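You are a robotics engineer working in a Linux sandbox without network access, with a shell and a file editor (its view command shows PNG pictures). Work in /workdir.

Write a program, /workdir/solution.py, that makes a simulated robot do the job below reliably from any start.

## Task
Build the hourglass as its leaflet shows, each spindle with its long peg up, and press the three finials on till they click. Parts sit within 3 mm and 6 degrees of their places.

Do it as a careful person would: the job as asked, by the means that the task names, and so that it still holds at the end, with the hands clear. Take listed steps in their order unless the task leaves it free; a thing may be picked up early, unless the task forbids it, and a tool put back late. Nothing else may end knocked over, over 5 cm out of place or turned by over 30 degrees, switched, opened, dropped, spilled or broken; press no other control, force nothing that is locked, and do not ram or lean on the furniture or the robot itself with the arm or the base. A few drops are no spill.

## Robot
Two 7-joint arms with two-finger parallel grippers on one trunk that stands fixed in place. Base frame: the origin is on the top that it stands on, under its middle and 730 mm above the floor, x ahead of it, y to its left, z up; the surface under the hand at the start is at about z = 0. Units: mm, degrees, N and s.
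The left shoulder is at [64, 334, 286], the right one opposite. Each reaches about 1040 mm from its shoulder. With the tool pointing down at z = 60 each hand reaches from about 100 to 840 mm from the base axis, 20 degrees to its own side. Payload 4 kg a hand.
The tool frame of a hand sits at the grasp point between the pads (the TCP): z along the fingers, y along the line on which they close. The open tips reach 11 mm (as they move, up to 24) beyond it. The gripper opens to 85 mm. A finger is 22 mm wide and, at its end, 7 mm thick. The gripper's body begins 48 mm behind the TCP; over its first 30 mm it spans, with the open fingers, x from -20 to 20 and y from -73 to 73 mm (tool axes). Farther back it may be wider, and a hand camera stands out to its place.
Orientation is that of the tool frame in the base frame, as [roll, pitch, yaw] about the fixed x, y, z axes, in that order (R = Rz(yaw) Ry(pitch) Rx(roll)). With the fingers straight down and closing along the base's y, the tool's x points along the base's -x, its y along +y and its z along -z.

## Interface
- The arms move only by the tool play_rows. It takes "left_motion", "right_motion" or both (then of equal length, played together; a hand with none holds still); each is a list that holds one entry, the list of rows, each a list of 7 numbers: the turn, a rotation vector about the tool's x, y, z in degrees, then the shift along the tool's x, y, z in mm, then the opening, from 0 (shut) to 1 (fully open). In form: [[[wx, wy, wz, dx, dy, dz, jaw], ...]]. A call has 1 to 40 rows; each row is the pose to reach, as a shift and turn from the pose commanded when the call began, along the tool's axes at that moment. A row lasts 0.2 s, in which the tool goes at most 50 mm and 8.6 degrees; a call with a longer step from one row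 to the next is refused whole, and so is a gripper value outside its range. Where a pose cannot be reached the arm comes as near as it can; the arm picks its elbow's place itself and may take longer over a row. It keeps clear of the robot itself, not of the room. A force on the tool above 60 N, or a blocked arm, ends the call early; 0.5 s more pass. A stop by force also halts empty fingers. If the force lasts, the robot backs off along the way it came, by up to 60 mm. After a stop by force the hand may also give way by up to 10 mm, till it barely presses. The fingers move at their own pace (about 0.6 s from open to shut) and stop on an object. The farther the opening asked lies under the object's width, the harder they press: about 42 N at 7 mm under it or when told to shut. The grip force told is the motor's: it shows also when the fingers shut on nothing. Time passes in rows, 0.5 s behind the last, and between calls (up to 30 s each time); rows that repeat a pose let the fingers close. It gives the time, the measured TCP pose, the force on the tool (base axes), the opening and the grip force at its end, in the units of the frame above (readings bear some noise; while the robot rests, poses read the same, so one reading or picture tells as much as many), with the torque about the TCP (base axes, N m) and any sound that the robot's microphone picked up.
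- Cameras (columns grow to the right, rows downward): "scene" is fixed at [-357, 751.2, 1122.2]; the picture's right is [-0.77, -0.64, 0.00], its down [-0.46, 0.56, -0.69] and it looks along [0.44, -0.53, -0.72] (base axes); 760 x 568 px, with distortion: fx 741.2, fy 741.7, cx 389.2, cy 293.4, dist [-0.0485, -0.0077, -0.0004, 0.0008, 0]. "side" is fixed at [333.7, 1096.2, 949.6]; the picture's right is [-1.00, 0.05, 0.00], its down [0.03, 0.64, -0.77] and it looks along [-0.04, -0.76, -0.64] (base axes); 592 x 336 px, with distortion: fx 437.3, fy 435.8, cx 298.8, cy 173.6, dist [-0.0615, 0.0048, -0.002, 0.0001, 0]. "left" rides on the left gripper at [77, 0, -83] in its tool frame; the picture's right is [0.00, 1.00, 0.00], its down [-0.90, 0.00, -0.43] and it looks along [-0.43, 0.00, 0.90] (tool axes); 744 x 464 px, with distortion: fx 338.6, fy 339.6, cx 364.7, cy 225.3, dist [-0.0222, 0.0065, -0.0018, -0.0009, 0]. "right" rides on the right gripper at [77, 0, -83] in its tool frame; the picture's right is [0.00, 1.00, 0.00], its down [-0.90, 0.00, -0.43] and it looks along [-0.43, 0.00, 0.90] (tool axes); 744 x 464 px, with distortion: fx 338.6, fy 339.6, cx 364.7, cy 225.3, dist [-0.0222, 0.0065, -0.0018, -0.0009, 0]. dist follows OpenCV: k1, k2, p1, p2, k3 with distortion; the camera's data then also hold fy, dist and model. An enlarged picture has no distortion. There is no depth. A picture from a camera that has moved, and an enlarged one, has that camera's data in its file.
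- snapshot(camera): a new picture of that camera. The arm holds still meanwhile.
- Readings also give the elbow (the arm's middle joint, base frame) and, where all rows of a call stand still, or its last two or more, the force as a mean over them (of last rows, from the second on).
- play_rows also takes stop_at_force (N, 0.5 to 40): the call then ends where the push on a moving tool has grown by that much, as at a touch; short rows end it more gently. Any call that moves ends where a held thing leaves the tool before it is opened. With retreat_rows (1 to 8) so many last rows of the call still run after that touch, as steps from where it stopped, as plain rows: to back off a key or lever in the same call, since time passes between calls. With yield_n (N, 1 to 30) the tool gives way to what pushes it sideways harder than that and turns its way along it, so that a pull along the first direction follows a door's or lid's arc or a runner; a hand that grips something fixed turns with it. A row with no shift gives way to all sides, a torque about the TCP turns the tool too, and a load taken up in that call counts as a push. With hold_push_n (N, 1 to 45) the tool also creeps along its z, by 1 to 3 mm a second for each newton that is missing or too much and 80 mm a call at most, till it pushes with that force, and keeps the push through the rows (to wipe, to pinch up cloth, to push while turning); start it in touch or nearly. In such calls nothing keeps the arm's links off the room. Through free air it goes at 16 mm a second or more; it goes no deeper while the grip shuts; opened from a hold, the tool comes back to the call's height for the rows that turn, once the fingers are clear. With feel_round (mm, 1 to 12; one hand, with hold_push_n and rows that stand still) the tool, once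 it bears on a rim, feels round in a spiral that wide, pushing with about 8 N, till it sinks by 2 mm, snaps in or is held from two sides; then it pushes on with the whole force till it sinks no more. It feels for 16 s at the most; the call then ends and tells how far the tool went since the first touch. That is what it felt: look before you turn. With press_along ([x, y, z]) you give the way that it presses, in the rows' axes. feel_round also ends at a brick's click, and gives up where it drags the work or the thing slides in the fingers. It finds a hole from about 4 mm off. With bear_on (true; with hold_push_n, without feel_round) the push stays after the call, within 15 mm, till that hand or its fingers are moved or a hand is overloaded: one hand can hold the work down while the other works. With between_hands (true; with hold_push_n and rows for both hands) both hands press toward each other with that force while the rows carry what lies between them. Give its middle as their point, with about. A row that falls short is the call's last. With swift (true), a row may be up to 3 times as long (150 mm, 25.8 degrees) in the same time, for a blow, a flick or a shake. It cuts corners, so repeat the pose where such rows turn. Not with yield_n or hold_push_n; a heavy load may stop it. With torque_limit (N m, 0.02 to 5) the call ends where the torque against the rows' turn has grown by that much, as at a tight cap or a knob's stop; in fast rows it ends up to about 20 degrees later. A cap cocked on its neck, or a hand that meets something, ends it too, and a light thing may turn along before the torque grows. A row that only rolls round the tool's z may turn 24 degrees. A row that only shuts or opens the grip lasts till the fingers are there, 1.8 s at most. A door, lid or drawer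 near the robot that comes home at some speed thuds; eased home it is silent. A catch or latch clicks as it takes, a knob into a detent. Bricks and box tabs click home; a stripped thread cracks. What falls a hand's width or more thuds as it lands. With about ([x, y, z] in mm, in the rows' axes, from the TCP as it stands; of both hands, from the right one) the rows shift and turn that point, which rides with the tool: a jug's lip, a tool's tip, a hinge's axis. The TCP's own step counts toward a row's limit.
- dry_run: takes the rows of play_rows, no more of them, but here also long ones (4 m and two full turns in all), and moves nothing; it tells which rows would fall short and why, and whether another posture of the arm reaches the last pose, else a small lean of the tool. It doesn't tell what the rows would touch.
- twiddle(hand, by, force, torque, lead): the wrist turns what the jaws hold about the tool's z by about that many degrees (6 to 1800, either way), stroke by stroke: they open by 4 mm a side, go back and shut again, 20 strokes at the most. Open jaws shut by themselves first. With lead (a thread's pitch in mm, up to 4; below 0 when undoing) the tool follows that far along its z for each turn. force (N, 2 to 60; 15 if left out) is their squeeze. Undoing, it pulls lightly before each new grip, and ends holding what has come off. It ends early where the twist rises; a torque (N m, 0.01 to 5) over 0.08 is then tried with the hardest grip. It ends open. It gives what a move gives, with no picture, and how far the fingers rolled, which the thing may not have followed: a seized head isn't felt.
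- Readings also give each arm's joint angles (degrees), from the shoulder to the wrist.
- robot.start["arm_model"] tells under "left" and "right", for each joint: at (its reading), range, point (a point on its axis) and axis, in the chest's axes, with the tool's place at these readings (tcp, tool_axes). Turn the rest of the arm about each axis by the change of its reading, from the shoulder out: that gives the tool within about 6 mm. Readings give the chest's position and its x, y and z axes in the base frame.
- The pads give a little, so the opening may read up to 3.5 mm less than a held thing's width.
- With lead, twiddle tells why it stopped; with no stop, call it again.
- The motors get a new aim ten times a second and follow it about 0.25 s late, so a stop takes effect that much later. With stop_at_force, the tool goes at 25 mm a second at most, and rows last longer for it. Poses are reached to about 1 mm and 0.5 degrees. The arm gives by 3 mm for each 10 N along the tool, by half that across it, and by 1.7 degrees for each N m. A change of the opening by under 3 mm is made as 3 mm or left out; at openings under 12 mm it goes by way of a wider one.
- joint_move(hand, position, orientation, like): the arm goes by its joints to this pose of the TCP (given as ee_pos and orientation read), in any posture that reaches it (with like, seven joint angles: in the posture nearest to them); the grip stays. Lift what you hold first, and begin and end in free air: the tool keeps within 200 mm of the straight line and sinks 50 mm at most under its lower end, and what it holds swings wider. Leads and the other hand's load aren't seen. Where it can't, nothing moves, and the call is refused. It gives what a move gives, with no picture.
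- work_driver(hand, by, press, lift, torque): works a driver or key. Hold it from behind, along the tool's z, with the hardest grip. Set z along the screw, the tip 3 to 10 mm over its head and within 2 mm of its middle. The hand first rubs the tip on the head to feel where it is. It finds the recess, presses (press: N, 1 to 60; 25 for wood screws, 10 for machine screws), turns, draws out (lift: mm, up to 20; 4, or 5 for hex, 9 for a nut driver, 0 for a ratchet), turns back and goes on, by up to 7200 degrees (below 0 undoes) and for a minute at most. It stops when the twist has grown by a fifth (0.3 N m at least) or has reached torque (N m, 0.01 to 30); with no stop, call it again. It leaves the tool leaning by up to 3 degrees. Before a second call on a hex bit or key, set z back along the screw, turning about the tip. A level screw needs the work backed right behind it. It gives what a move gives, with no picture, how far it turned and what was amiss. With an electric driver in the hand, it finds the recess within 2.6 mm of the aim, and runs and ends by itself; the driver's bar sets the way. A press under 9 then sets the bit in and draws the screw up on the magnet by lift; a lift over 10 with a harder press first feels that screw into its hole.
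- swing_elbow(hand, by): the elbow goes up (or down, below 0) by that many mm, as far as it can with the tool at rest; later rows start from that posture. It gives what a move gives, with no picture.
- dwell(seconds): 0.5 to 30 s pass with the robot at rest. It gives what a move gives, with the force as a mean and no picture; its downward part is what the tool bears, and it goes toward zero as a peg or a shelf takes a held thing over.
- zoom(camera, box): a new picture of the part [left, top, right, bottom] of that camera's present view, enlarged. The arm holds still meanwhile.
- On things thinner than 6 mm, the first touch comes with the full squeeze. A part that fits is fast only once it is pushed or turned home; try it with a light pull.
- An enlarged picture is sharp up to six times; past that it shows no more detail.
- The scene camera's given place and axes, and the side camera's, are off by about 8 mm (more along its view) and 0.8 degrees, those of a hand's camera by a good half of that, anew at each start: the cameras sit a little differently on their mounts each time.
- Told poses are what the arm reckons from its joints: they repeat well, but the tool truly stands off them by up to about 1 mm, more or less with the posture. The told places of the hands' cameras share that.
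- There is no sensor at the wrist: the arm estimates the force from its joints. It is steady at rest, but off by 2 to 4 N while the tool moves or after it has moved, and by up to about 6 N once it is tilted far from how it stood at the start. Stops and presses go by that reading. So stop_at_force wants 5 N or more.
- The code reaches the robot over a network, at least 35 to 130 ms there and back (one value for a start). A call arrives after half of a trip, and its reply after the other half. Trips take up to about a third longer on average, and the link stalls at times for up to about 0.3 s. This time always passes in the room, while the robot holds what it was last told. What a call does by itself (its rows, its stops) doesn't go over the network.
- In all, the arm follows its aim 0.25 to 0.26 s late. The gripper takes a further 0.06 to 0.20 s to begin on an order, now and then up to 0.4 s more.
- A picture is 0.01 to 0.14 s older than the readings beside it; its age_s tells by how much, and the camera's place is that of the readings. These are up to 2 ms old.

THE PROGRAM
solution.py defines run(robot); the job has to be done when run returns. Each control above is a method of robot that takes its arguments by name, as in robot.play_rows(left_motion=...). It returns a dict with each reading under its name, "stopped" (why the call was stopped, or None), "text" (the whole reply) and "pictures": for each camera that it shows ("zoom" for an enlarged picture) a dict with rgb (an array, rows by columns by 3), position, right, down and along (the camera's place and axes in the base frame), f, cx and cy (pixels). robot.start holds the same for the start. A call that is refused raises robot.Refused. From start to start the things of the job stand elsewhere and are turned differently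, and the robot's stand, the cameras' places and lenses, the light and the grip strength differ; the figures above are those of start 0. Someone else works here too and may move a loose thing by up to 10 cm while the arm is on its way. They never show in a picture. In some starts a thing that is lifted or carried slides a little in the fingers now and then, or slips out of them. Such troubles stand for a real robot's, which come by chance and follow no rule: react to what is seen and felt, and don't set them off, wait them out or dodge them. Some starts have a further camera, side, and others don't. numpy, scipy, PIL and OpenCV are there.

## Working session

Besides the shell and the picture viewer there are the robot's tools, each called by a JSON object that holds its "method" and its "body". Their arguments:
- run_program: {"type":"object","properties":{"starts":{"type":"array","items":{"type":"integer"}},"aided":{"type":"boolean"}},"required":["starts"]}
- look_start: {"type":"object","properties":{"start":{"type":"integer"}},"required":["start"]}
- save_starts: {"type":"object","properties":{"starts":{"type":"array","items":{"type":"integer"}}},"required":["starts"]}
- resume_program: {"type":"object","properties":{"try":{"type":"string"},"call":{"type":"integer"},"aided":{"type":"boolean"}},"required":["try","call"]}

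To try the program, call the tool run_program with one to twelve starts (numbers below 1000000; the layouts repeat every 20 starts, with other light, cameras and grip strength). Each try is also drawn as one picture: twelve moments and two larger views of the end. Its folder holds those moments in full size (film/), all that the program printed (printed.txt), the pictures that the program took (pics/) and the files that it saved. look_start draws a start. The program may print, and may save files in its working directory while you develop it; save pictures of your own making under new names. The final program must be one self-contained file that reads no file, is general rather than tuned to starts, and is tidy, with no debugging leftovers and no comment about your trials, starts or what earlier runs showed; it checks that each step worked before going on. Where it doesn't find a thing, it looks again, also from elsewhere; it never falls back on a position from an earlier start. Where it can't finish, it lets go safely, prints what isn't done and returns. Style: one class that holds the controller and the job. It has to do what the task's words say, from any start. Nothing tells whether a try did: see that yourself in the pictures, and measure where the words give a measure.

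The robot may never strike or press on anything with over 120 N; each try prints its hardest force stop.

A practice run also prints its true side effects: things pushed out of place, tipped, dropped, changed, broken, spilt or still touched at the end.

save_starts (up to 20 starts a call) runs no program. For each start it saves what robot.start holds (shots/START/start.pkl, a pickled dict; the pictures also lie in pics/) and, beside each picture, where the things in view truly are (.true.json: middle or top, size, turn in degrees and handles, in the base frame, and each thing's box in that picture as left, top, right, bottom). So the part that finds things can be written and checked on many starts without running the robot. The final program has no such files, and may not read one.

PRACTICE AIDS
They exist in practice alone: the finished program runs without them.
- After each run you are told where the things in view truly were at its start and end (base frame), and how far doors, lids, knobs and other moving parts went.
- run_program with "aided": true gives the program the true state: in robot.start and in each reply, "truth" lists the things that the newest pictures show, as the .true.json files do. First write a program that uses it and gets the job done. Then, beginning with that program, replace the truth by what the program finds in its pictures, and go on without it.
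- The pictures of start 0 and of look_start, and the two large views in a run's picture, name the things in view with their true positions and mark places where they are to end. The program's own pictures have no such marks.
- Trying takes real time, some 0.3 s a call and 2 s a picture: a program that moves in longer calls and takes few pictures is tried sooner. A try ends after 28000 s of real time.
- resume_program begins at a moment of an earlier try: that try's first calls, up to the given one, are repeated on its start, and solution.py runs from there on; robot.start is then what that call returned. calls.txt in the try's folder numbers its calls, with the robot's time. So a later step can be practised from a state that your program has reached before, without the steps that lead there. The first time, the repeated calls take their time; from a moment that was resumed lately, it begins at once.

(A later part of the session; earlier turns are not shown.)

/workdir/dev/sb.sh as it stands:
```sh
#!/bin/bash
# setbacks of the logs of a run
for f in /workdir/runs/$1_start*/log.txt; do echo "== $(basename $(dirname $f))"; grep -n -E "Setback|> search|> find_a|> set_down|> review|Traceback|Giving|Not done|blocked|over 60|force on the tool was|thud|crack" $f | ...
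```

{"method": "run_program", "body": {"starts": [85,86,87,88,89,90,91,92,93,94,95,96]}}

```text
start 85: the program ran to its end; ended at 1100 s after 457 calls; force stops 0; side effects: none; picture: runs/025_start85/film.png
truly, at the start (base frame, mm): hourglass foot middle [387.0, -165.0, 11.0], turned 80.0 degrees; cork seat middle [215.0, 245.0, 7.0], turned 141.0 degrees; sand glass middle [398.0, 205.0, 72.0], turned -160.0 degrees; knobbed hourglass top middle [213.0, 61.0, 16.0], turned -45.0 degrees; turned spindle middle [280.0, 520.0, 21.0], turned -70.0 degrees; turned spindle middle [297.0, 474.0, 21.0], turned -70.0 degrees; turned spindle middle [314.0, 427.0, 21.0], turned -70.0 degrees; acorn finial middle [150.0, 390.0, 13.0], turned 72.0 degrees; acorn finial middle [546.0, 261.0, 13.0], turned 43.0 degrees; acorn finial middle [303.0, 276.0, 13.0], turned -47.0 degrees; hourglass leaflet middle [633.0, -5.0, 133.0], turned -90.0 degrees; spindle cradle middle [290.0, 471.0, 9.0], turned -70.0 degrees; turned bowl middle [435.0, 870.0, 28.0], turned -90.0 degrees
truly, at the end (base frame, mm): hourglass foot middle [387.0, -165.0, 11.0], turned 80.0 degrees; cork seat middle [387.0, -165.0, 24.0], turned 79.0 degrees; sand glass middle [387.0, -166.0, 94.0], turned -99.0 degrees; knobbed hourglass top middle [386.0, -165.0, 178.0], turned -160.0 degrees; turned spindle middle [343.0, -157.0, 100.0], turned -25.0 degrees; turned spindle middle [415.0, -131.0, 100.0], turned -42.0 degrees; turned spindle middle [402.0, -207.0, 100.0], turned 109.0 degrees; acorn finial middle [402.0, -207.0, 191.0], turned 34.0 degrees; acorn finial middle [415.0, -131.0, 191.0], turned 33.0 degrees; acorn finial middle [343.0, -157.0, 191.0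], turned 151.0 degrees; spindle cradle middle [290.0, 471.0, 9.0], turned -70.0 degrees
undone [] sim 1100 calls 457 setbacks 5 real 2664 cpu 476

start 86: the program ran to its end; ended at 941 s after 417 calls; force stops 0; side effects: none; picture: runs/025_start86/film.png
truly, at the start (base frame, mm): hourglass foot middle [266.0, 196.0, 11.0], turned 27.0 degrees; cork seat middle [304.0, -381.0, 7.0], turned 133.0 degrees; sand glass middle [350.0, -48.0, 72.0], turned 164.0 degrees; knobbed hourglass top middle [205.0, -180.0, 16.0], turned -94.0 degrees; turned spindle middle [318.0, 438.0, 21.0], turned -81.0 degrees; turned spindle middle [326.0, 388.0, 21.0], turned -81.0 degrees; turned spindle middle [334.0, 339.0, 21.0], turned -81.0 degrees; acorn finial middle [539.0, 129.0, 13.0], turned 157.0 degrees; acorn finial middle [432.0, 117.0, 13.0], turned 107.0 degrees; acorn finial middle [123.0, 272.0, 13.0], turned -169.0 degrees; turned bowl middle [435.0, 770.0, 28.0], turned -90.0 degrees; chuck leaflet middle [634.0, 840.0, 133.0], turned -90.0 degrees; centring plug middle [280.0, 775.0, 13.0], turned -90.0 degrees; spindle cradle middle [318.0, 387.0, 9.0], turned -81.0 degrees; hourglass leaflet middle [590.0, -221.0, 133.0], turned -85.0 degrees
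truly, at the end (base frame, mm): hourglass foot middle [266.0, 195.0, 11.0], turned 27.0 degrees; cork seat middle [267.0, 195.0, 24.0], turned -177.0 degrees; sand glass middle [266.0, 196.0, 94.0], turned -130.0 degrees; knobbed hourglass top middle [266.0, 196.0, 178.0], turned 27.0 degrees; turned spindle middle [242.0, 158.0, 100.0], turned -140.0 degrees; turned spindle middle [246.0, 236.0, 100.0], turned 116.0 degrees; turned spindle middle [311.0, 193.0, 100.0], turned 176.0 degrees; acorn finial middle [311.0, 193.0, 191.0], turned -101.0 degrees; acorn finial middle [242.0, 158.0, 191.0], turned 58.0 degrees; acorn finial middle [246.0, 236.0, 191.0], turned -3.0 degrees; hourglass leaflet middle [590.0, -221.0, 133.0], turned -85.0 degrees; spindle cradle middle [318.0, 387.0, 9.0], turned -81.0 degrees
undone [] sim 941 calls 415 setbacks 3 real 2365 cpu 368

start 87: the program ran to its end; ended at 824 s after 390 calls; force stops 0; side effects: none; picture: runs/025_start87/film.png
truly, at the start (base frame, mm): hourglass foot middle [308.0, -227.0, 11.0], turned 179.0 degrees; cork seat middle [521.0, -116.0, 7.0], turned 120.0 degrees; sand glass middle [186.0, -349.0, 72.0], turned -43.0 degrees; knobbed hourglass top middle [401.0, -61.0, 16.0], turned -102.0 degrees; turned spindle middle [490.0, 156.0, 21.0], turned -82.0 degrees; turned spindle middle [497.0, 106.0, 21.0], turned -82.0 degrees; turned spindle middle [503.0, 57.0, 21.0], turned -82.0 degrees; acorn finial middle [190.0, -122.0, 13.0], turned 139.0 degrees; acorn finial middle [268.0, 281.0, 13.0], turned 174.0 degrees; acorn finial middle [131.0, -130.0, 13.0], turned 91.0 degrees; hourglass leaflet middle [564.0, -466.0, 133.0], turned -89.0 degrees; spindle cradle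 middle [489.0, 105.0, 9.0], turned -82.0 degrees
truly, at the end (base frame, mm): hourglass foot middle [308.0, -227.0, 11.0], turned 179.0 degrees; cork seat middle [308.0, -228.0, 24.0], turned 103.0 degrees; sand glass middle [308.0, -228.0, 94.0], turned -109.0 degrees; knobbed hourglass top middle [308.0, -227.0, 178.0], turned 179.0 degrees; turned spindle middle [348.0, -205.0, 100.0], turned -165.0 degrees; turned spindle middle [270.0, -204.0, 100.0], turned -31.0 degrees; turned spindle middle [307.0, -272.0, 100.0], turned -90.0 degrees; acorn finial middle [270.0, -204.0, 191.0], turned -72.0 degrees; acorn finial middle [347.0, -205.0, 191.0], turned -131.0 degrees; acorn finial middle [307.0, -272.0, 191.0], turned -152.0 degrees; hourglass leaflet middle [564.0, -466.0, 133.0], turned -89.0 degrees; chuck leaflet middle [634.0, 640.0, 133.0], turned -90.0 degrees
undone [] sim 824 calls 390 setbacks 2 real 2223 cpu 289

start 88: the program ran to its end; ended at 866 s after 378 calls; force stops 0; side effects: none; picture: runs/025_start88/film.png
truly, at the start (base frame, mm): hourglass foot middle [260.0, -236.0, 11.0], turned 67.0 degrees; cork seat middle [487.0, -458.0, 7.0], turned 135.0 degrees; sand glass middle [399.0, -136.0, 72.0], turned 99.0 degrees; knobbed hourglass top middle [333.0, -409.0, 16.0], turned 127.0 degrees; turned spindle middle [303.0, 222.0, 21.0], turned -72.0 degrees; turned spindle middle [318.0, 174.0, 21.0], turned -72.0 degrees; turned spindle middle [333.0, 126.0, 21.0], turned -72.0 degrees; acorn finial middle [284.0, -13.0, 13.0], turned -178.0 degrees; acorn finial middle [116.0, -117.0, 13.0], turned 88.0 degrees; acorn finial middle [60.0, 89.0, 13.0], turned -65.0 degrees; spindle cradle middle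 [310.0, 172.0, 9.0], turned -72.0 degrees; hourglass leaflet middle [637.0, -81.0, 133.0], turned -38.0 degrees
truly, at the end (base frame, mm): hourglass foot middle [260.0, -236.0, 11.0], turned 67.0 degrees; cork seat middle [259.0, -236.0, 24.0], turned -2.0 degrees; sand glass middle [260.0, -236.0, 94.0], turned 174.0 degrees; knobbed hourglass top middle [259.0, -236.0, 178.0], turned 66.0 degrees; turned spindle middle [265.0, -281.0, 100.0], turned 98.0 degrees; turned spindle middle [218.0, -218.0, 100.0], turned -22.0 degrees; turned spindle middle [296.0, -209.0, 100.0], turned -129.0 degrees; acorn finial middle [296.0, -209.0, 191.0], turned -155.0 degrees; acorn finial middle [218.0, -218.0, 191.0], turned 51.0 degrees; acorn finial middle [265.0, -281.0, 191.0], turned 99.0 degrees; spindle cradle middle [310.0, 172.0, 9.0], turned -72.0 degrees
truly, parts that move: window sash turns from 0 (shut) to 80 (open) degrees: 0 at the start, 0 to 0 on the way, 0 at the end
undone [] sim 866 calls 376 setbacks 0 real 2240 cpu 352

start 89: the program ran to its end; ended at 952 s after 428 calls; force stops 0; side effects: none; picture: runs/025_start89/film.png
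truly, at the start (base frame, mm): hourglass foot middle [241.0, -299.0, 11.0], turned -95.0 degrees; cork seat middle [147.0, -456.0, 7.0], turned -61.0 degrees; sand glass middle [114.0, -805.0, 72.0], turned 55.0 degrees; knobbed hourglass top middle [78.0, -594.0, 16.0], turned 105.0 degrees; turned spindle middle [330.0, -73.0, 21.0], turned -92.0 degrees; turned spindle middle [328.0, -123.0, 21.0], turned -92.0 degrees; turned spindle middle [326.0, -173.0, 21.0], turned -92.0 degrees; acorn finial middle [412.0, -312.0, 13.0], turned 5.0 degrees; acorn finial middle [10.0, -124.0, 13.0], turned -152.0 degrees; acorn finial middle [278.0, 22.0, 13.0], turned 45.0 degrees; hourglass leaflet middle [411.0, -684.0, 133.0], turned -104.0 degrees; spindle cradle middle [321.0, -122.0, 9.0], turned -92.0 degrees
truly, at the end (base frame, mm): hourglass foot middle [241.0, -299.0, 11.0], turned -96.0 degrees; cork seat middle [241.0, -299.0, 24.0], turned -12.0 degrees; sand glass middle [242.0, -299.0, 94.0], turned 174.0 degrees; knobbed hourglass top middle [242.0, -299.0, 178.0], turned -95.0 degrees; turned spindle middle [286.0, -303.0, 100.0], turned -170.0 degrees; turned spindle middle [223.0, -258.0, 100.0], turned -65.0 degrees; turned spindle middle [215.0, -336.0, 100.0], turned -126.0 degrees; acorn finial middle [286.0, -303.0, 191.0], turned -112.0 degrees; acorn finial middle [216.0, -336.0, 191.0], turned -83.0 degrees; acorn finial middle [223.0, -258.0, 191.0], turned 88.0 degrees; hourglass leaflet middle [411.0, -684.0, 133.0], turned -104.0 degrees; chuck leaflet middle [534.0, 340.0, 133.0], turned -90.0 degrees; turned bowl middle [335.0, 270.0, 28.0], turned -90.0 degrees; centring plug middle [180.0, 275.0, 13.0], turned -90.0 degrees
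undone [] sim 952 calls 427 setbacks 2 real 2429 cpu 368

start 90: the program ran to its end; ended at 879 s after 391 calls; force stops 0; side effects: none; picture: runs/025_start90/film.png
truly, at the start (base frame, mm): hourglass foot middle [243.0, -263.0, 11.0], turned -167.0 degrees; cork seat middle [161.0, -172.0, 7.0], turned -51.0 degrees; sand glass middle [282.0, -107.0, 72.0], turned -175.0 degrees; knobbed hourglass top middle [451.0, -299.0, 16.0], turned 32.0 degrees; turned spindle middle [223.0, 201.0, 21.0], turned -62.0 degrees; turned spindle middle [246.0, 156.0, 21.0], turned -62.0 degrees; turned spindle middle [269.0, 112.0, 21.0], turned -62.0 degrees; acorn finial middle [164.0, -27.0, 13.0], turned 103.0 degrees; acorn finial middle [127.0, -81.0, 13.0], turned 75.0 degrees; acorn finial middle [23.0, 231.0, 13.0], turned 50.0 degrees; hourglass leaflet middle [648.0, -69.0, 133.0], turned -49.0 degrees
truly, at the end (base frame, mm): hourglass foot middle [243.0, -263.0, 11.0], turned -167.0 degrees; cork seat middle [243.0, -263.0, 24.0], turned -53.0 degrees; sand glass middle [244.0, -263.0, 94.0], turned 130.0 degrees; knobbed hourglass top middle [243.0, -263.0, 178.0], turned 73.0 degrees; turned spindle middle [253.0, -307.0, 100.0], turned 81.0 degrees; turned spindle middle [200.0, -250.0, 100.0], turned -17.0 degrees; turned spindle middle [276.0, -232.0, 100.0], turned 29.0 degrees; acorn finial middle [276.0, -233.0, 191.0], turned -179.0 degrees; acorn finial middle [200.0, -250.0, 191.0], turned -139.0 degrees; acorn finial middle [253.0, -306.0, 191.0], turned 104.0 degrees; spindle cradle middle [239.0, 153.0, 9.0], turned -62.0 degrees
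undone [] sim 879 calls 391 setbacks 1 real 2257 cpu 306

start 91: the program ran to its end; ended at 1000 s after 431 calls; force stops 0; side effects: none; picture: runs/025_start91/film.png
truly, at the start (base frame, mm): hourglass foot middle [612.0, 44.0, 11.0], turned 143.0 degrees; cork seat middle [219.0, -76.0, 7.0], turned 61.0 degrees; sand glass middle [300.0, -325.0, 72.0], turned -11.0 degrees; knobbed hourglass top middle [377.0, -140.0, 16.0], turned -8.0 degrees; turned spindle middle [447.0, 309.0, 21.0], turned -88.0 degrees; turned spindle middle [448.0, 259.0, 21.0], turned -88.0 degrees; turned spindle middle [449.0, 209.0, 21.0], turned -88.0 degrees; acorn finial middle [328.0, -39.0, 13.0], turned 51.0 degrees; acorn finial middle [313.0, 352.0, 13.0], turned -94.0 degrees; acorn finial middle [193.0, 187.0, 13.0], turned -20.0 degrees; spindle cradle middle [440.0, 259.0, 9.0], turned -88.0 degrees; hourglass leaflet middle [602.0, -326.0, 133.0], turned -95.0 degrees; turned bowl middle [435.0, 670.0, 28.0], turned -90.0 degrees; chuck leaflet middle [634.0, 740.0, 133.0], turned -90.0 degrees
truly, at the end (base frame, mm): hourglass foot middle [613.0, 44.0, 11.0], turned 143.0 degrees; cork seat middle [613.0, 44.0, 24.0], turned -159.0 degrees; sand glass middle [613.0, 44.0, 94.0], turned 32.0 degrees; knobbed hourglass top middle [613.0, 44.0, 178.0], turned -97.0 degrees; turned spindle middle [595.0, 85.0, 100.0], turned -67.0 degrees; turned spindle middle [657.0, 38.0, 100.0], turned 156.0 degrees; turned spindle middle [586.0, 8.0, 100.0], turned -112.0 degrees; acorn finial middle [586.0, 8.0, 191.0], turned 37.0 degrees; acorn finial middle [657.0, 38.0, 191.0], turned 56.0 degrees; acorn finial middle [596.0, 85.0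, 191.0], turned 180.0 degrees; hourglass leaflet middle [602.0, -326.0, 133.0], turned -95.0 degrees; spindle cradle middle [440.0, 259.0, 9.0], turned -88.0 degrees; turned bowl middle [435.0, 670.0, 28.0], turned -90.0 degrees
truly, parts that move: window handle turns from 0 (shut) to 90 (open) degrees: 0 at the start, 0 to 0 on the way, 0 at the end
undone [] sim 1000 calls 427 setbacks 2 real 2526 cpu 414

start 92: the program ran to its end; ended at 783 s after 346 calls; force stops 0; side effects: none; picture: runs/025_start92/film.png
truly, at the start (base frame, mm): hourglass foot middle [228.0, -325.0, 11.0], turned 150.0 degrees; cork seat middle [383.0, -101.0, 7.0], turned 18.0 degrees; sand glass middle [438.0, -464.0, 72.0], turned 100.0 degrees; knobbed hourglass top middle [481.0, -267.0, 16.0], turned -88.0 degrees; turned spindle middle [204.0, 30.0, 21.0], turned -55.0 degrees; turned spindle middle [232.0, -11.0, 21.0], turned -55.0 degrees; turned spindle middle [261.0, -52.0, 21.0], turned -55.0 degrees; acorn finial middle [395.0, 124.0, 13.0], turned -82.0 degrees; acorn finial middle [70.0, 119.0, 13.0], turned 66.0 degrees; acorn finial middle [284.0, -161.0, 13.0], turned -121.0 degrees; hourglass leaflet middle [622.0, -61.0, 133.0], turned -45.0 degrees; spindle cradle middle [226.0, -15.0, 9.0], turned -55.0 degrees
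truly, at the end (base frame, mm): hourglass foot middle [228.0, -325.0, 11.0], turned 150.0 degrees; cork seat middle [229.0, -325.0, 24.0], turned 68.0 degrees; sand glass middle [229.0, -324.0, 94.0], turned -179.0 degrees; knobbed hourglass top middle [228.0, -325.0, 178.0], turned -89.0 degrees; turned spindle middle [206.0, -364.0, 100.0], turned 45.0 degrees; turned spindle middle [274.0, -325.0, 100.0], turned -165.0 degrees; turned spindle middle [205.0, -286.0, 100.0], turned -45.0 degrees; acorn finial middle [206.0, -365.0, 191.0], turned 55.0 degrees; acorn finial middle [274.0, -325.0, 191.0], turned 84.0 degrees; acorn finial middle [205.0, -286.0, 191.0], turned 165.0 degrees; hourglass leaflet middle [622.0, -61.0, 133.0], turned -45.0 degrees
undone [] sim 783 calls 346 setbacks 0 real 2081 cpu 285

start 93: the program ran to its end; ended at 813 s after 396 calls; force stops 0; side effects: none; picture: runs/025_start93/film.png
truly, at the start (base frame, mm): hourglass foot middle [354.0, -126.0, 11.0], turned -70.0 degrees; cork seat middle [172.0, -230.0, 7.0], turned -96.0 degrees; sand glass middle [200.0, -296.0, 72.0], turned -100.0 degrees; knobbed hourglass top middle [389.0, -450.0, 16.0], turned 15.0 degrees; turned spindle middle [484.0, 168.0, 21.0], turned -79.0 degrees; turned spindle middle [493.0, 119.0, 21.0], turned -79.0 degrees; turned spindle middle [502.0, 70.0, 21.0], turned -79.0 degrees; acorn finial middle [201.0, -98.0, 13.0], turned -30.0 degrees; acorn finial middle [248.0, 258.0, 13.0], turned 129.0 degrees; acorn finial middle [211.0, 58.0, 13.0], turned -35.0 degrees; hourglass leaflet middle [605.0, -286.0, 133.0], turned -94.0 degrees; spindle cradle middle [485.0, 118.0, 9.0], turned -79.0 degrees
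truly, at the end (base frame, mm): hourglass foot middle [354.0, -126.0, 11.0], turned -70.0 degrees; cork seat middle [354.0, -127.0, 24.0], turned -63.0 degrees; sand glass middle [354.0, -127.0, 94.0], turned -93.0 degrees; knobbed hourglass top middle [354.0, -127.0, 178.0], turned 49.0 degrees; turned spindle middle [319.0, -97.0, 100.0], turned -55.0 degrees; turned spindle middle [346.0, -171.0, 100.0], turned 80.0 degrees; turned spindle middle [396.0, -111.0, 100.0], turned 18.0 degrees; acorn finial middle [396.0, -111.0, 191.0], turned 109.0 degrees; acorn finial middle [346.0, -171.0, 191.0], turned -113.0 degrees; acorn finial middle [319.0, -97.0, 191.0], turned -35.0 degrees; hourglass leaflet middle [605.0, -286.0, 133.0], turned -94.0 degrees; turned bowl middle [435.0, 570.0, 28.0], turned -90.0 degrees; chuck leaflet middle [634.0, 640.0, 133.0], turned -90.0 degrees; centring plug middle [280.0, 575.0, 13.0], turned -90.0 degrees
undone [] sim 812 calls 395 setbacks 0 real 2154 cpu 294

start 94: the program ran to its end; ended at 1905 s after 619 calls; force stops 0; side effects: none; picture: runs/025_start94/film.png
truly, at the start (base frame, mm): hourglass foot middle [395.0, -559.0, 11.0], turned -69.0 degrees; cork seat middle [240.0, -552.0, 7.0], turned 156.0 degrees; sand glass middle [166.0, -688.0, 72.0], turned -49.0 degrees; knobbed hourglass top middle [284.0, -841.0, 16.0], turned -154.0 degrees; turned spindle middle [322.0, -105.0, 21.0], turned -121.0 degrees; turned spindle middle [296.0, -148.0, 21.0], turned -121.0 degrees; turned spindle middle [271.0, -191.0, 21.0], turned -121.0 degrees; acorn finial middle [235.0, -429.0, 13.0], turned -163.0 degrees; acorn finial middle [322.0, -333.0, 13.0], turned 66.0 degrees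; acorn finial middle [369.0, -444.0, 13.0], turned -112.0 degrees; spindle cradle middle [290.0, -145.0, 9.0], turned -121.0 degrees; hourglass leaflet middle [628.0, -684.0, 133.0], turned -89.0 degrees; turned bowl middle [435.0, 270.0, 28.0], turned -90.0 degrees; centring plug middle [280.0, 275.0, 13.0], turned -90.0 degrees
truly, at the end (base frame, mm): hourglass foot middle [395.0, -559.0, 11.0], turned -69.0 degrees; cork seat middle [394.0, -559.0, 24.0], turned 162.0 degrees; sand glass middle [394.0, -559.0, 94.0], turned -6.0 degrees; knobbed hourglass top middle [284.0, -841.0, 16.0], turned -154.0 degrees; turned spindle middle [360.0, -531.0, 100.0], turned -39.0 degrees; turned spindle middle [437.0, -543.0, 100.0], turned 7.0 degrees; turned spindle middle [323.0, -105.0, 12.0], turned 154.0 degrees; acorn finial middle [235.0, -429.0, 13.0], turned -163.0 degrees; acorn finial middle [322.0, -333.0, 13.0], turned 66.0 degrees; acorn finial middle [369.0, -444.0, 13.0], turned -112.0 degrees; turned bowl middle [435.0, 270.0, 28.0], turned -90.0 degrees; centring plug middle [280.0, 275.0, 13.0], turned -90.0 degrees; chuck leaflet middle [634.0, 340.0, 133.0], turned -90.0 degrees; hourglass leaflet middle [628.0, -684.0, 133.0], turned -89.0 degrees
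undone ['spindle', 'top', 'finial', 'finial', 'finial'] sim 1905 calls 619 setbacks 14 real 3678 cpu 901

start 95: the program ran to its end; ended at 961 s after 441 calls; force stops 0; side effects: none; picture: runs/025_start95/film.png
truly, at the start (base frame, mm): hourglass foot middle [493.0, -1.0, 11.0], turned 69.0 degrees; cork seat middle [116.0, -144.0, 7.0], turned 31.0 degrees; sand glass middle [243.0, -197.0, 72.0], turned -143.0 degrees; knobbed hourglass top middle [196.0, -348.0, 16.0], turned -164.0 degrees; turned spindle middle [318.0, 251.0, 21.0], turned -92.0 degrees; turned spindle middle [316.0, 201.0, 21.0], turned -92.0 degrees; turned spindle middle [314.0, 151.0, 21.0], turned -92.0 degrees; acorn finial middle [177.0, 195.0, 13.0], turned -126.0 degrees; acorn finial middle [197.0, -119.0, 13.0], turned 29.0 degrees; acorn finial middle [342.0, -51.0, 13.0], turned -86.0 degrees; hourglass leaflet middle [469.0, -347.0, 133.0], turned -81.0 degrees; spindle cradle middle [308.0, 201.0, 9.0], turned -92.0 degrees; turned bowl middle [385.0, 620.0, 28.0], turned -90.0 degrees
truly, at the end (base frame, mm): hourglass foot middle [494.0, -1.0, 11.0], turned 69.0 degrees; cork seat middle [493.0, -1.0, 24.0], turned 79.0 degrees; sand glass middle [493.0, -1.0, 94.0], turned -122.0 degrees; knobbed hourglass top middle [494.0, -1.0, 178.0], turned -171.0 degrees; turned spindle middle [501.0, -45.0, 100.0], turned -66.0 degrees; turned spindle middle [452.0, 15.0, 100.0], turned 32.0 degrees; turned spindle middle [529.0, 27.0, 100.0], turned 24.0 degrees; acorn finial middle [501.0, -45.0, 191.0], turned 130.0 degrees; acorn finial middle [452.0, 15.0, 191.0], turned 121.0 degrees; acorn finial middle [529.0, 27.0, 191.0], turned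 117.0 degrees; hourglass leaflet middle [469.0, -347.0, 133.0], turned -81.0 degrees; turned bowl middle [385.0, 620.0, 28.0], turned -90.0 degrees
undone [] sim 961 calls 441 setbacks 2 real 2431 cpu 338

start 96: the program ran to its end; ended at 871 s after 388 calls; force stops 0; side effects: none; picture: runs/025_start96/film.png
truly, at the start (base frame, mm): hourglass foot middle [340.0, -161.0, 11.0], turned -159.0 degrees; cork seat middle [97.0, -190.0, 7.0], turned 28.0 degrees; sand glass middle [177.0, -287.0, 72.0], turned -127.0 degrees; knobbed hourglass top middle [289.0, -446.0, 16.0], turned 9.0 degrees; turned spindle middle [380.0, 231.0, 21.0], turned -109.0 degrees; turned spindle middle [364.0, 184.0, 21.0], turned -109.0 degrees; turned spindle middle [348.0, 137.0, 21.0], turned -109.0 degrees; acorn finial middle [140.0, -19.0, 13.0], turned 164.0 degrees; acorn finial middle [253.0, 2.0, 13.0], turned 128.0 degrees; acorn finial middle [204.0, -212.0, 13.0], turned -88.0 degrees; hourglass leaflet middle [534.0, -360.0, 133.0], turned -90.0 degrees; spindle cradle middle [357.0, 186.0, 9.0], turned -109.0 degrees
truly, at the end (base frame, mm): hourglass foot middle [340.0, -162.0, 11.0], turned -159.0 degrees; cork seat middle [340.0, -162.0, 24.0], turned 51.0 degrees; sand glass middle [340.0, -162.0, 94.0], turned -114.0 degrees; knobbed hourglass top middle [340.0, -161.0, 178.0], turned 81.0 degrees; turned spindle middle [368.0, -127.0, 100.0], turned -115.0 degrees; turned spindle middle [296.0, -154.0, 100.0], turned -2.0 degrees; turned spindle middle [356.0, -204.0, 100.0], turned -69.0 degrees; acorn finial middle [296.0, -154.0, 191.0], turned -54.0 degrees; acorn finial middle [368.0, -127.0, 191.0], turned 140.0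 degrees; acorn finial middle [356.0, -203.0, 191.0], turned -54.0 degrees; hourglass leaflet middle [534.0, -360.0, 133.0], turned -90.0 degrees; chuck leaflet middle [534.0, 640.0, 133.0], turned -90.0 degrees
truly, parts that move: window sash turns from 0 (shut) to 80 (open) degrees: 0 at the start, 0 to 0 on the way, 0 at the end
undone [] sim 871 calls 388 setbacks 1 real 2182 cpu 313
```

```bash
cd /workdir; dev/sb.sh 025 30
```

```text
== 025_start85
245:Setback: things have shifted since the move was planned.
266:Setback: the spindle has slipped out of the left hand.
268:> search spindle
405:Setback: the finial is not where it was.
407:> search finial
477:Setback: the left hand has missed the finial.
479:> search finial
== 025_start86
417:Setback: neither hand can get at the finial.
== 025_start87
153:Setback: things have shifted since the move was planned.
326:Setback: the right hand has missed the finial.
328:> search finial
== 025_start88
== 025_start89
149:Setback: the glass has slipped out of the right hand.
151:> search glass
406:Setback: the right hand has missed the finial.
408:> search finial
== 025_start90
323:Setback: the right hand has missed the finial.
325:> search finial
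== 025_start91
237:> find_assembly 
250:Setback: the foot had to be looked for.
415:Setback: the left hand has missed the finial.
417:> search finial
== 025_start92
== 025_start93
== 025_start94
246:  #235 jl t542 284.1 -104.2 115.3 w 0.0 (6s) heard: thud stopped (left hand): the held thing left the tool; the commanded pose
247:Setback: the spindle has slipped out of the left hand.
249:> search spindle
286:Setback: the left hand has missed the spindle.
288:> search spindle
325:Setback: the left hand has missed the spindle.
327:> search spindle
363:Setback: the left hand has missed the spindle.
365:> search spindle
424:Setback: the left hand has missed the spindle.
426:> search spindle
462:Setback: the left hand has missed the spindle.
464:> search spindle
498:Setback: the left hand has missed the spindle.
500:> search spindle
540:Setback: the left hand has missed the spindle.
542:> search spindle
577:Setback: the left hand has missed the spindle.
579:> search spindle
616:Setback: the left hand has missed the spindle.
618:> search spindle
656:Setback: the left hand has missed the spindle.
658:> search spindle
696:Setback: the left hand has missed the spindle.
698:> search spindle
737:Setback: the left hand has missed the spindle.
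739:> search spindle
779:Setback: the left hand has missed the spindle.
783:Not done: spindle, top, finial, finial, finial.
== 025_start95
169:Setback: things have shifted since the move was planned.
239:  #235 jl t523 297.8 209.3 91.5 w 0.0 (6s) heard: thud stopped (left hand): the held thing left the tool; the commanded pose i
240:Setback: the spindle has slipped out of the left hand.
242:> search spindle
== 025_start96
220:  #216 jl t456 545.9 144.9 147.2 w 0.0 (3s) heard: thud stopped (left hand): the held thing left the tool; the commanded pose 
221:Setback: the spindle has slipped out of the left hand.
223:> search spindle
```

View /workdir/runs/025_start94/film.png

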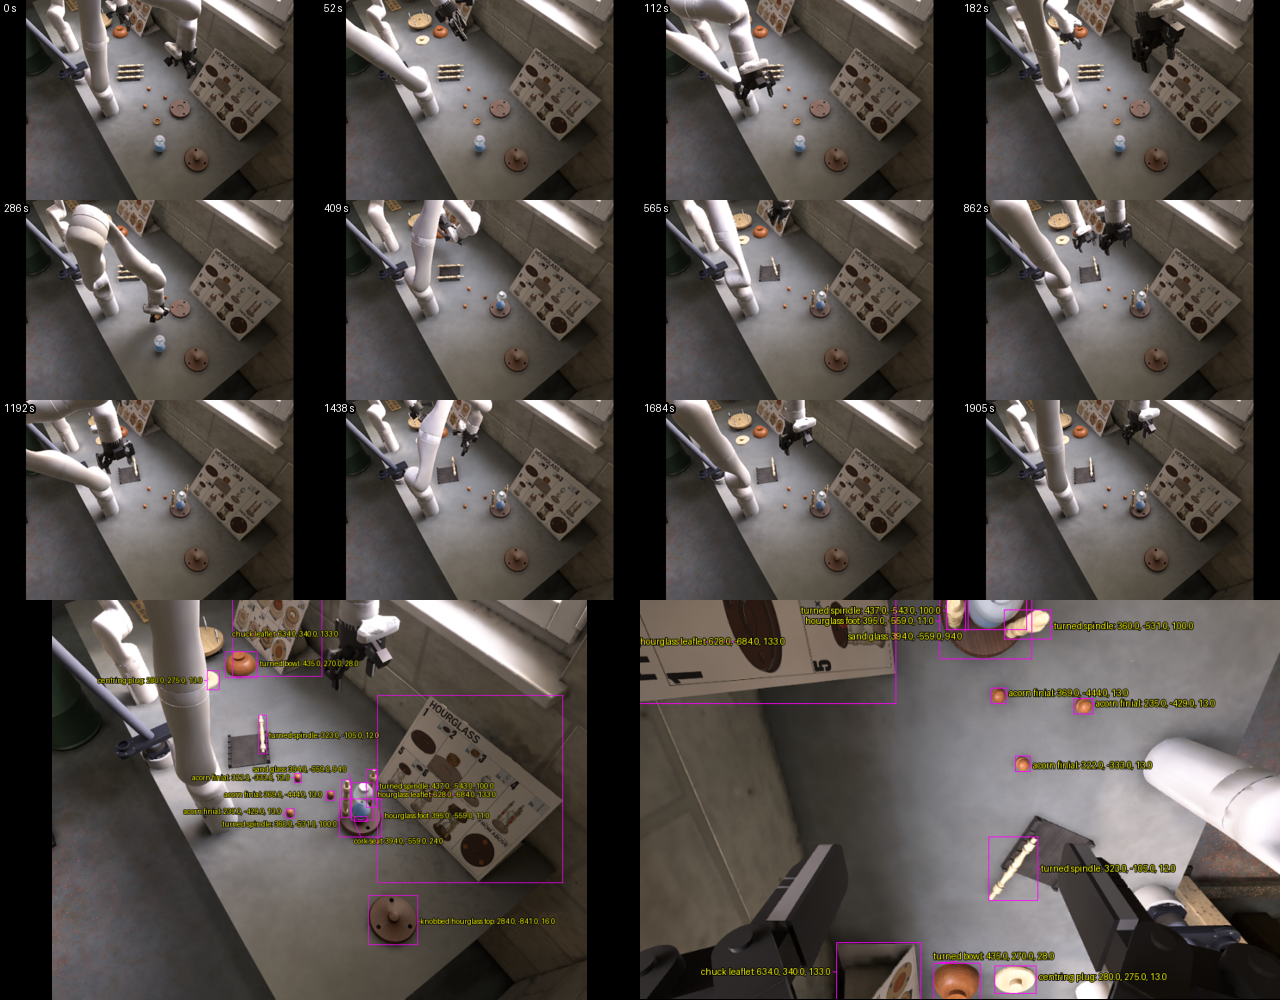

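```bash
cd /workdir && sed -n 232,366p runs/025_start94/log.txt | cut -c1-150 | grep -v "jl t\|jr t"
```

```text
   PLACED spindle True share 0.74 n 558 tilt 0.1 untold
> fetch spindle
> take left spindle 13
  #227 pl t524 257.1 -184.5 112.4 F -0.2 -2.2 0.2 w 35.1 (1s)
   PART spindle shares 0.74 0.29 0.74 moved [0.69 0.4  0.  ] untold
  #229 pl t526 258.3 -183.7 113.6 F 0.3 -0.8 -0.4 w 35.1 (1s)
  #230 pl t529 258.2 -184.5 61.8 F 1.2 -0.8 -1.9 w 35.1 (2s)
  #231 pl t530 258.2 -184.3 63.0 F 1.6 -1.0 -2.5 w 35.1 (1s)
  #232 pl t532 258.0 -184.2 37.9 F -0.9 -1.0 -2.9 w 35.1 (1s)
   lowered, left [-0.06  0.07  0.13]
  #233 pl t534 258.0 -184.3 38.1 F -1.4 -1.3 -1.7 w 16.8 (2s)
  #234 pl t536 257.2 -184.4 93.7 F -0.7 -1.8 -2.9 w 16.8 (1s)
> hand_over left
Setback: the spindle has slipped out of the left hand.
> fetch spindle
> search spindle
> park left
> park right
  #240 pr t566 388.9 -148.6 356.4 F 1.4 -3.2 1.5 w 84.9 (1s)
  #242 pr t568 343.8 -149.3 364.8 F 0.0 -0.6 -0.9 w 84.9 (1s)
  #244 pr t569 346.3 -193.0 371.8 F 0.2 -1.6 0.1 w 84.9 (1s)
   HOSTS spindle True share 0.56/0.56 n 1181 fits 1 moved [ 0.17  2.58 -0.2 ] -0.0 untold
   PLACED spindle False share 0.00 n 0 tilt 0.1 untold
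   EXAMINE spindle [ 343.29 -116.25   14.85] share 0.75
  #247 pr t587 368.1 -167.2 152.6 F 0.6 -1.5 -0.2 w 84.9 (1s)
  #250 pr t593 343.7 -44.7 290.7 F 0.4 -0.9 -0.9 w 84.9 (1s)
      merit 0.74 [ 343.02 -116.73   11.22] untold
      merit 0.73 [ 343.02 -116.72   11.21] untold
      merit 0.73 [ 343.02 -116.71   11.21] untold
      merit 0.72 [ 343.22 -116.51   13.19] untold
   noted spindle 21 [ 343.02 -116.73    9.  ] untold
> fetch spindle
> take left spindle 21
> park right
  #255 pl t634 342.2 -124.6 101.7 F -2.6 -0.4 -1.8 w 36.0 (2s)
   PART spindle shares 0.56 0.28 0.56 moved [ 0.39 -1.12  0.  ] untold
  #257 pl t636 341.8 -125.5 103.1 F -0.7 -1.2 -2.9 w 36.0 (2s)
  #258 pl t639 342.3 -124.9 50.7 F -0.4 -1.5 -1.0 w 36.0 (3s)
  #259 pl t640 342.4 -125.1 53.3 F -0.5 -0.6 -2.3 w 36.0 (1s)
  #260 pl t642 345.5 -126.0 41.2 F -1.2 -1.2 0.5 w 36.0 (3s) stopped in row 8 (left hand): the force on the tool changed by as much as was asked; the 
   lowered, left [ 3.2  -0.63 14.15]
  #261 pl t643 345.9 -126.2 41.1 F -1.2 -1.3 0.6 w 36.0 (1s)
  #262 pl t644 346.2 -126.4 116.1 F 1.1 -2.3 -3.6 w 36.0 (2s)
Setback: the left hand has missed the spindle.
> fetch spindle
> search spindle
> park left
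> park right
  #267 pr t661 367.6 -228.1 359.4 F -0.1 -0.9 -0.2 w 84.9 (1s)
  #269 pr t663 344.4 -189.6 366.3 F -0.4 -1.8 0.5 w 84.9 (1s)
  #271 pr t664 307.9 -213.2 376.5 F 1.1 -2.0 -0.2 w 84.9 (2s)
   HOSTS spindle True share 0.62/0.62 n 2591 fits 1 moved [ 0.98 -1.13  0.16] -0.2 untold
   PLACED spindle False share 0.00 n 0 tilt 0.0 untold
   EXAMINE spindle [ 344.53 -117.55   16.55] share 0.77
  #274 pr t680 300.6 -106.5 228.1 F 2.9 -1.4 -0.4 w 84.9 (1s)
  #277 pl t686 437.8 49.1 228.7 F -2.6 -1.1 -4.1 w 85.2 (1s)
      merit 0.67 [ 343.81 -117.07   10.25] untold
      merit 0.67 [ 343.81 -117.07   10.25] untold
      merit 0.64 [ 343.96 -117.16   11.71] untold
      merit 0.64 [ 343.96 -117.16   11.71] untold
   noted spindle 22 [ 343.81 -117.07    9.  ] untold
> fetch spindle
> take left spindle 22
> park right
  #281 pl t716 340.1 -124.1 101.9 F -1.1 -1.0 -0.2 w 35.1 (1s)
   PART spindle shares 0.55 0.29 0.55 moved [ 0.39 -0.56  0.  ] untold
  #283 pl t718 340.5 -123.9 101.6 F -2.3 -2.1 -2.3 w 35.1 (1s)
  #284 pl t721 341.6 -124.1 52.1 F -1.1 -3.6 0.5 w 35.1 (2s)
  #285 pl t722 339.9 -124.7 52.1 F -0.4 -1.5 -0.3 w 35.1 (1s)
  #286 pl t724 341.5 -125.5 38.2 F -1.6 -0.5 2.6 w 35.1 (3s) stopped in row 9 (left hand): the force on the tool changed by as much as was asked; the 
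   lowered, left [ 0.78 -1.11 11.15]
  #287 pl t726 342.4 -127.2 44.2 F -0.9 -2.1 11.8 w 0.0 (3s)
  #288 pl t728 342.2 -127.5 44.0 F -0.1 -1.7 -0.8 w 36.0 (2s)
  #289 pl t729 341.4 -125.4 112.7 F 0.6 -0.7 -0.8 w 36.0 (1s)
Setback: the left hand has missed the spindle.
> fetch spindle
> search spindle
> park left
> park right
  #294 pr t740 434.8 -213.1 353.1 F -0.5 -2.0 0.2 w 84.9 (1s)
  #296 pr t742 389.5 -213.9 357.5 F 0.7 -2.0 2.8 w 84.9 (1s)
  #298 pr t743 391.3 -259.0 360.1 F -0.6 -2.7 2.2 w 84.9 (1s)
   HOSTS spindle True share 0.54/0.54 n 993 fits 23 moved [-1.38  0.62 -0.14] -0.6 untold
   PLACED spindle False share 0.00 n 0 tilt 0.0 untold
   EXAMINE spindle [ 349.55 -121.63   15.9 ] share 0.78
  #301 pr t775 313.9 -172.8 223.0 F -0.4 -1.6 2.3 w 84.9 (1s)
  #304 pl t782 443.3 45.2 228.5 F -0.9 -0.4 -4.8 w 85.2 (1s)
      merit 0.63 [ 349.24 -121.03   11.2 ] untold
      merit 0.63 [ 349.24 -121.03   11.18] untold
      merit 0.62 [ 349.38 -121.22   13.37] untold
      merit 0.62 [ 349.39 -121.2    13.26] untold
   noted spindle 23 [ 349.24 -121.03    9.  ] untold
> fetch spindle
> take left spindle 23
> park right
  #308 pl t817 346.6 -128.1 100.5 F -1.3 -1.1 -1.4 w 35.7 (1s)
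   PART spindle shares 0.53 0.29 0.53 moved [ 0.97 -0.73  0.  ] untold
  #310 pl t818 347.2 -128.5 100.5 F -1.6 -0.8 -1.0 w 35.7 (1s)
  #311 pl t821 347.4 -129.2 50.9 F -0.8 -2.8 -2.4 w 35.7 (2s)
  #312 pl t822 347.8 -128.4 51.0 F -0.7 -1.9 0.0 w 35.7 (1s)
  #313 pl t824 351.1 -129.7 39.1 F 0.2 -0.8 1.7 w 36.0 (3s) stopped in row 9 (left hand): the force on the tool changed by as much as was asked; the c
   lowered, left [ 3.59 -0.95 13.33]
  #314 pl t825 351.2 -129.8 39.1 F -0.2 -1.0 1.9 w 36.0 (1s)
  #315 pl t827 352.1 -130.5 113.8 F 0.8 -2.0 -1.7 w 35.7 (2s)
Setback: the left hand has missed the spindle.
> fetch spindle
> search spindle
> park left
```

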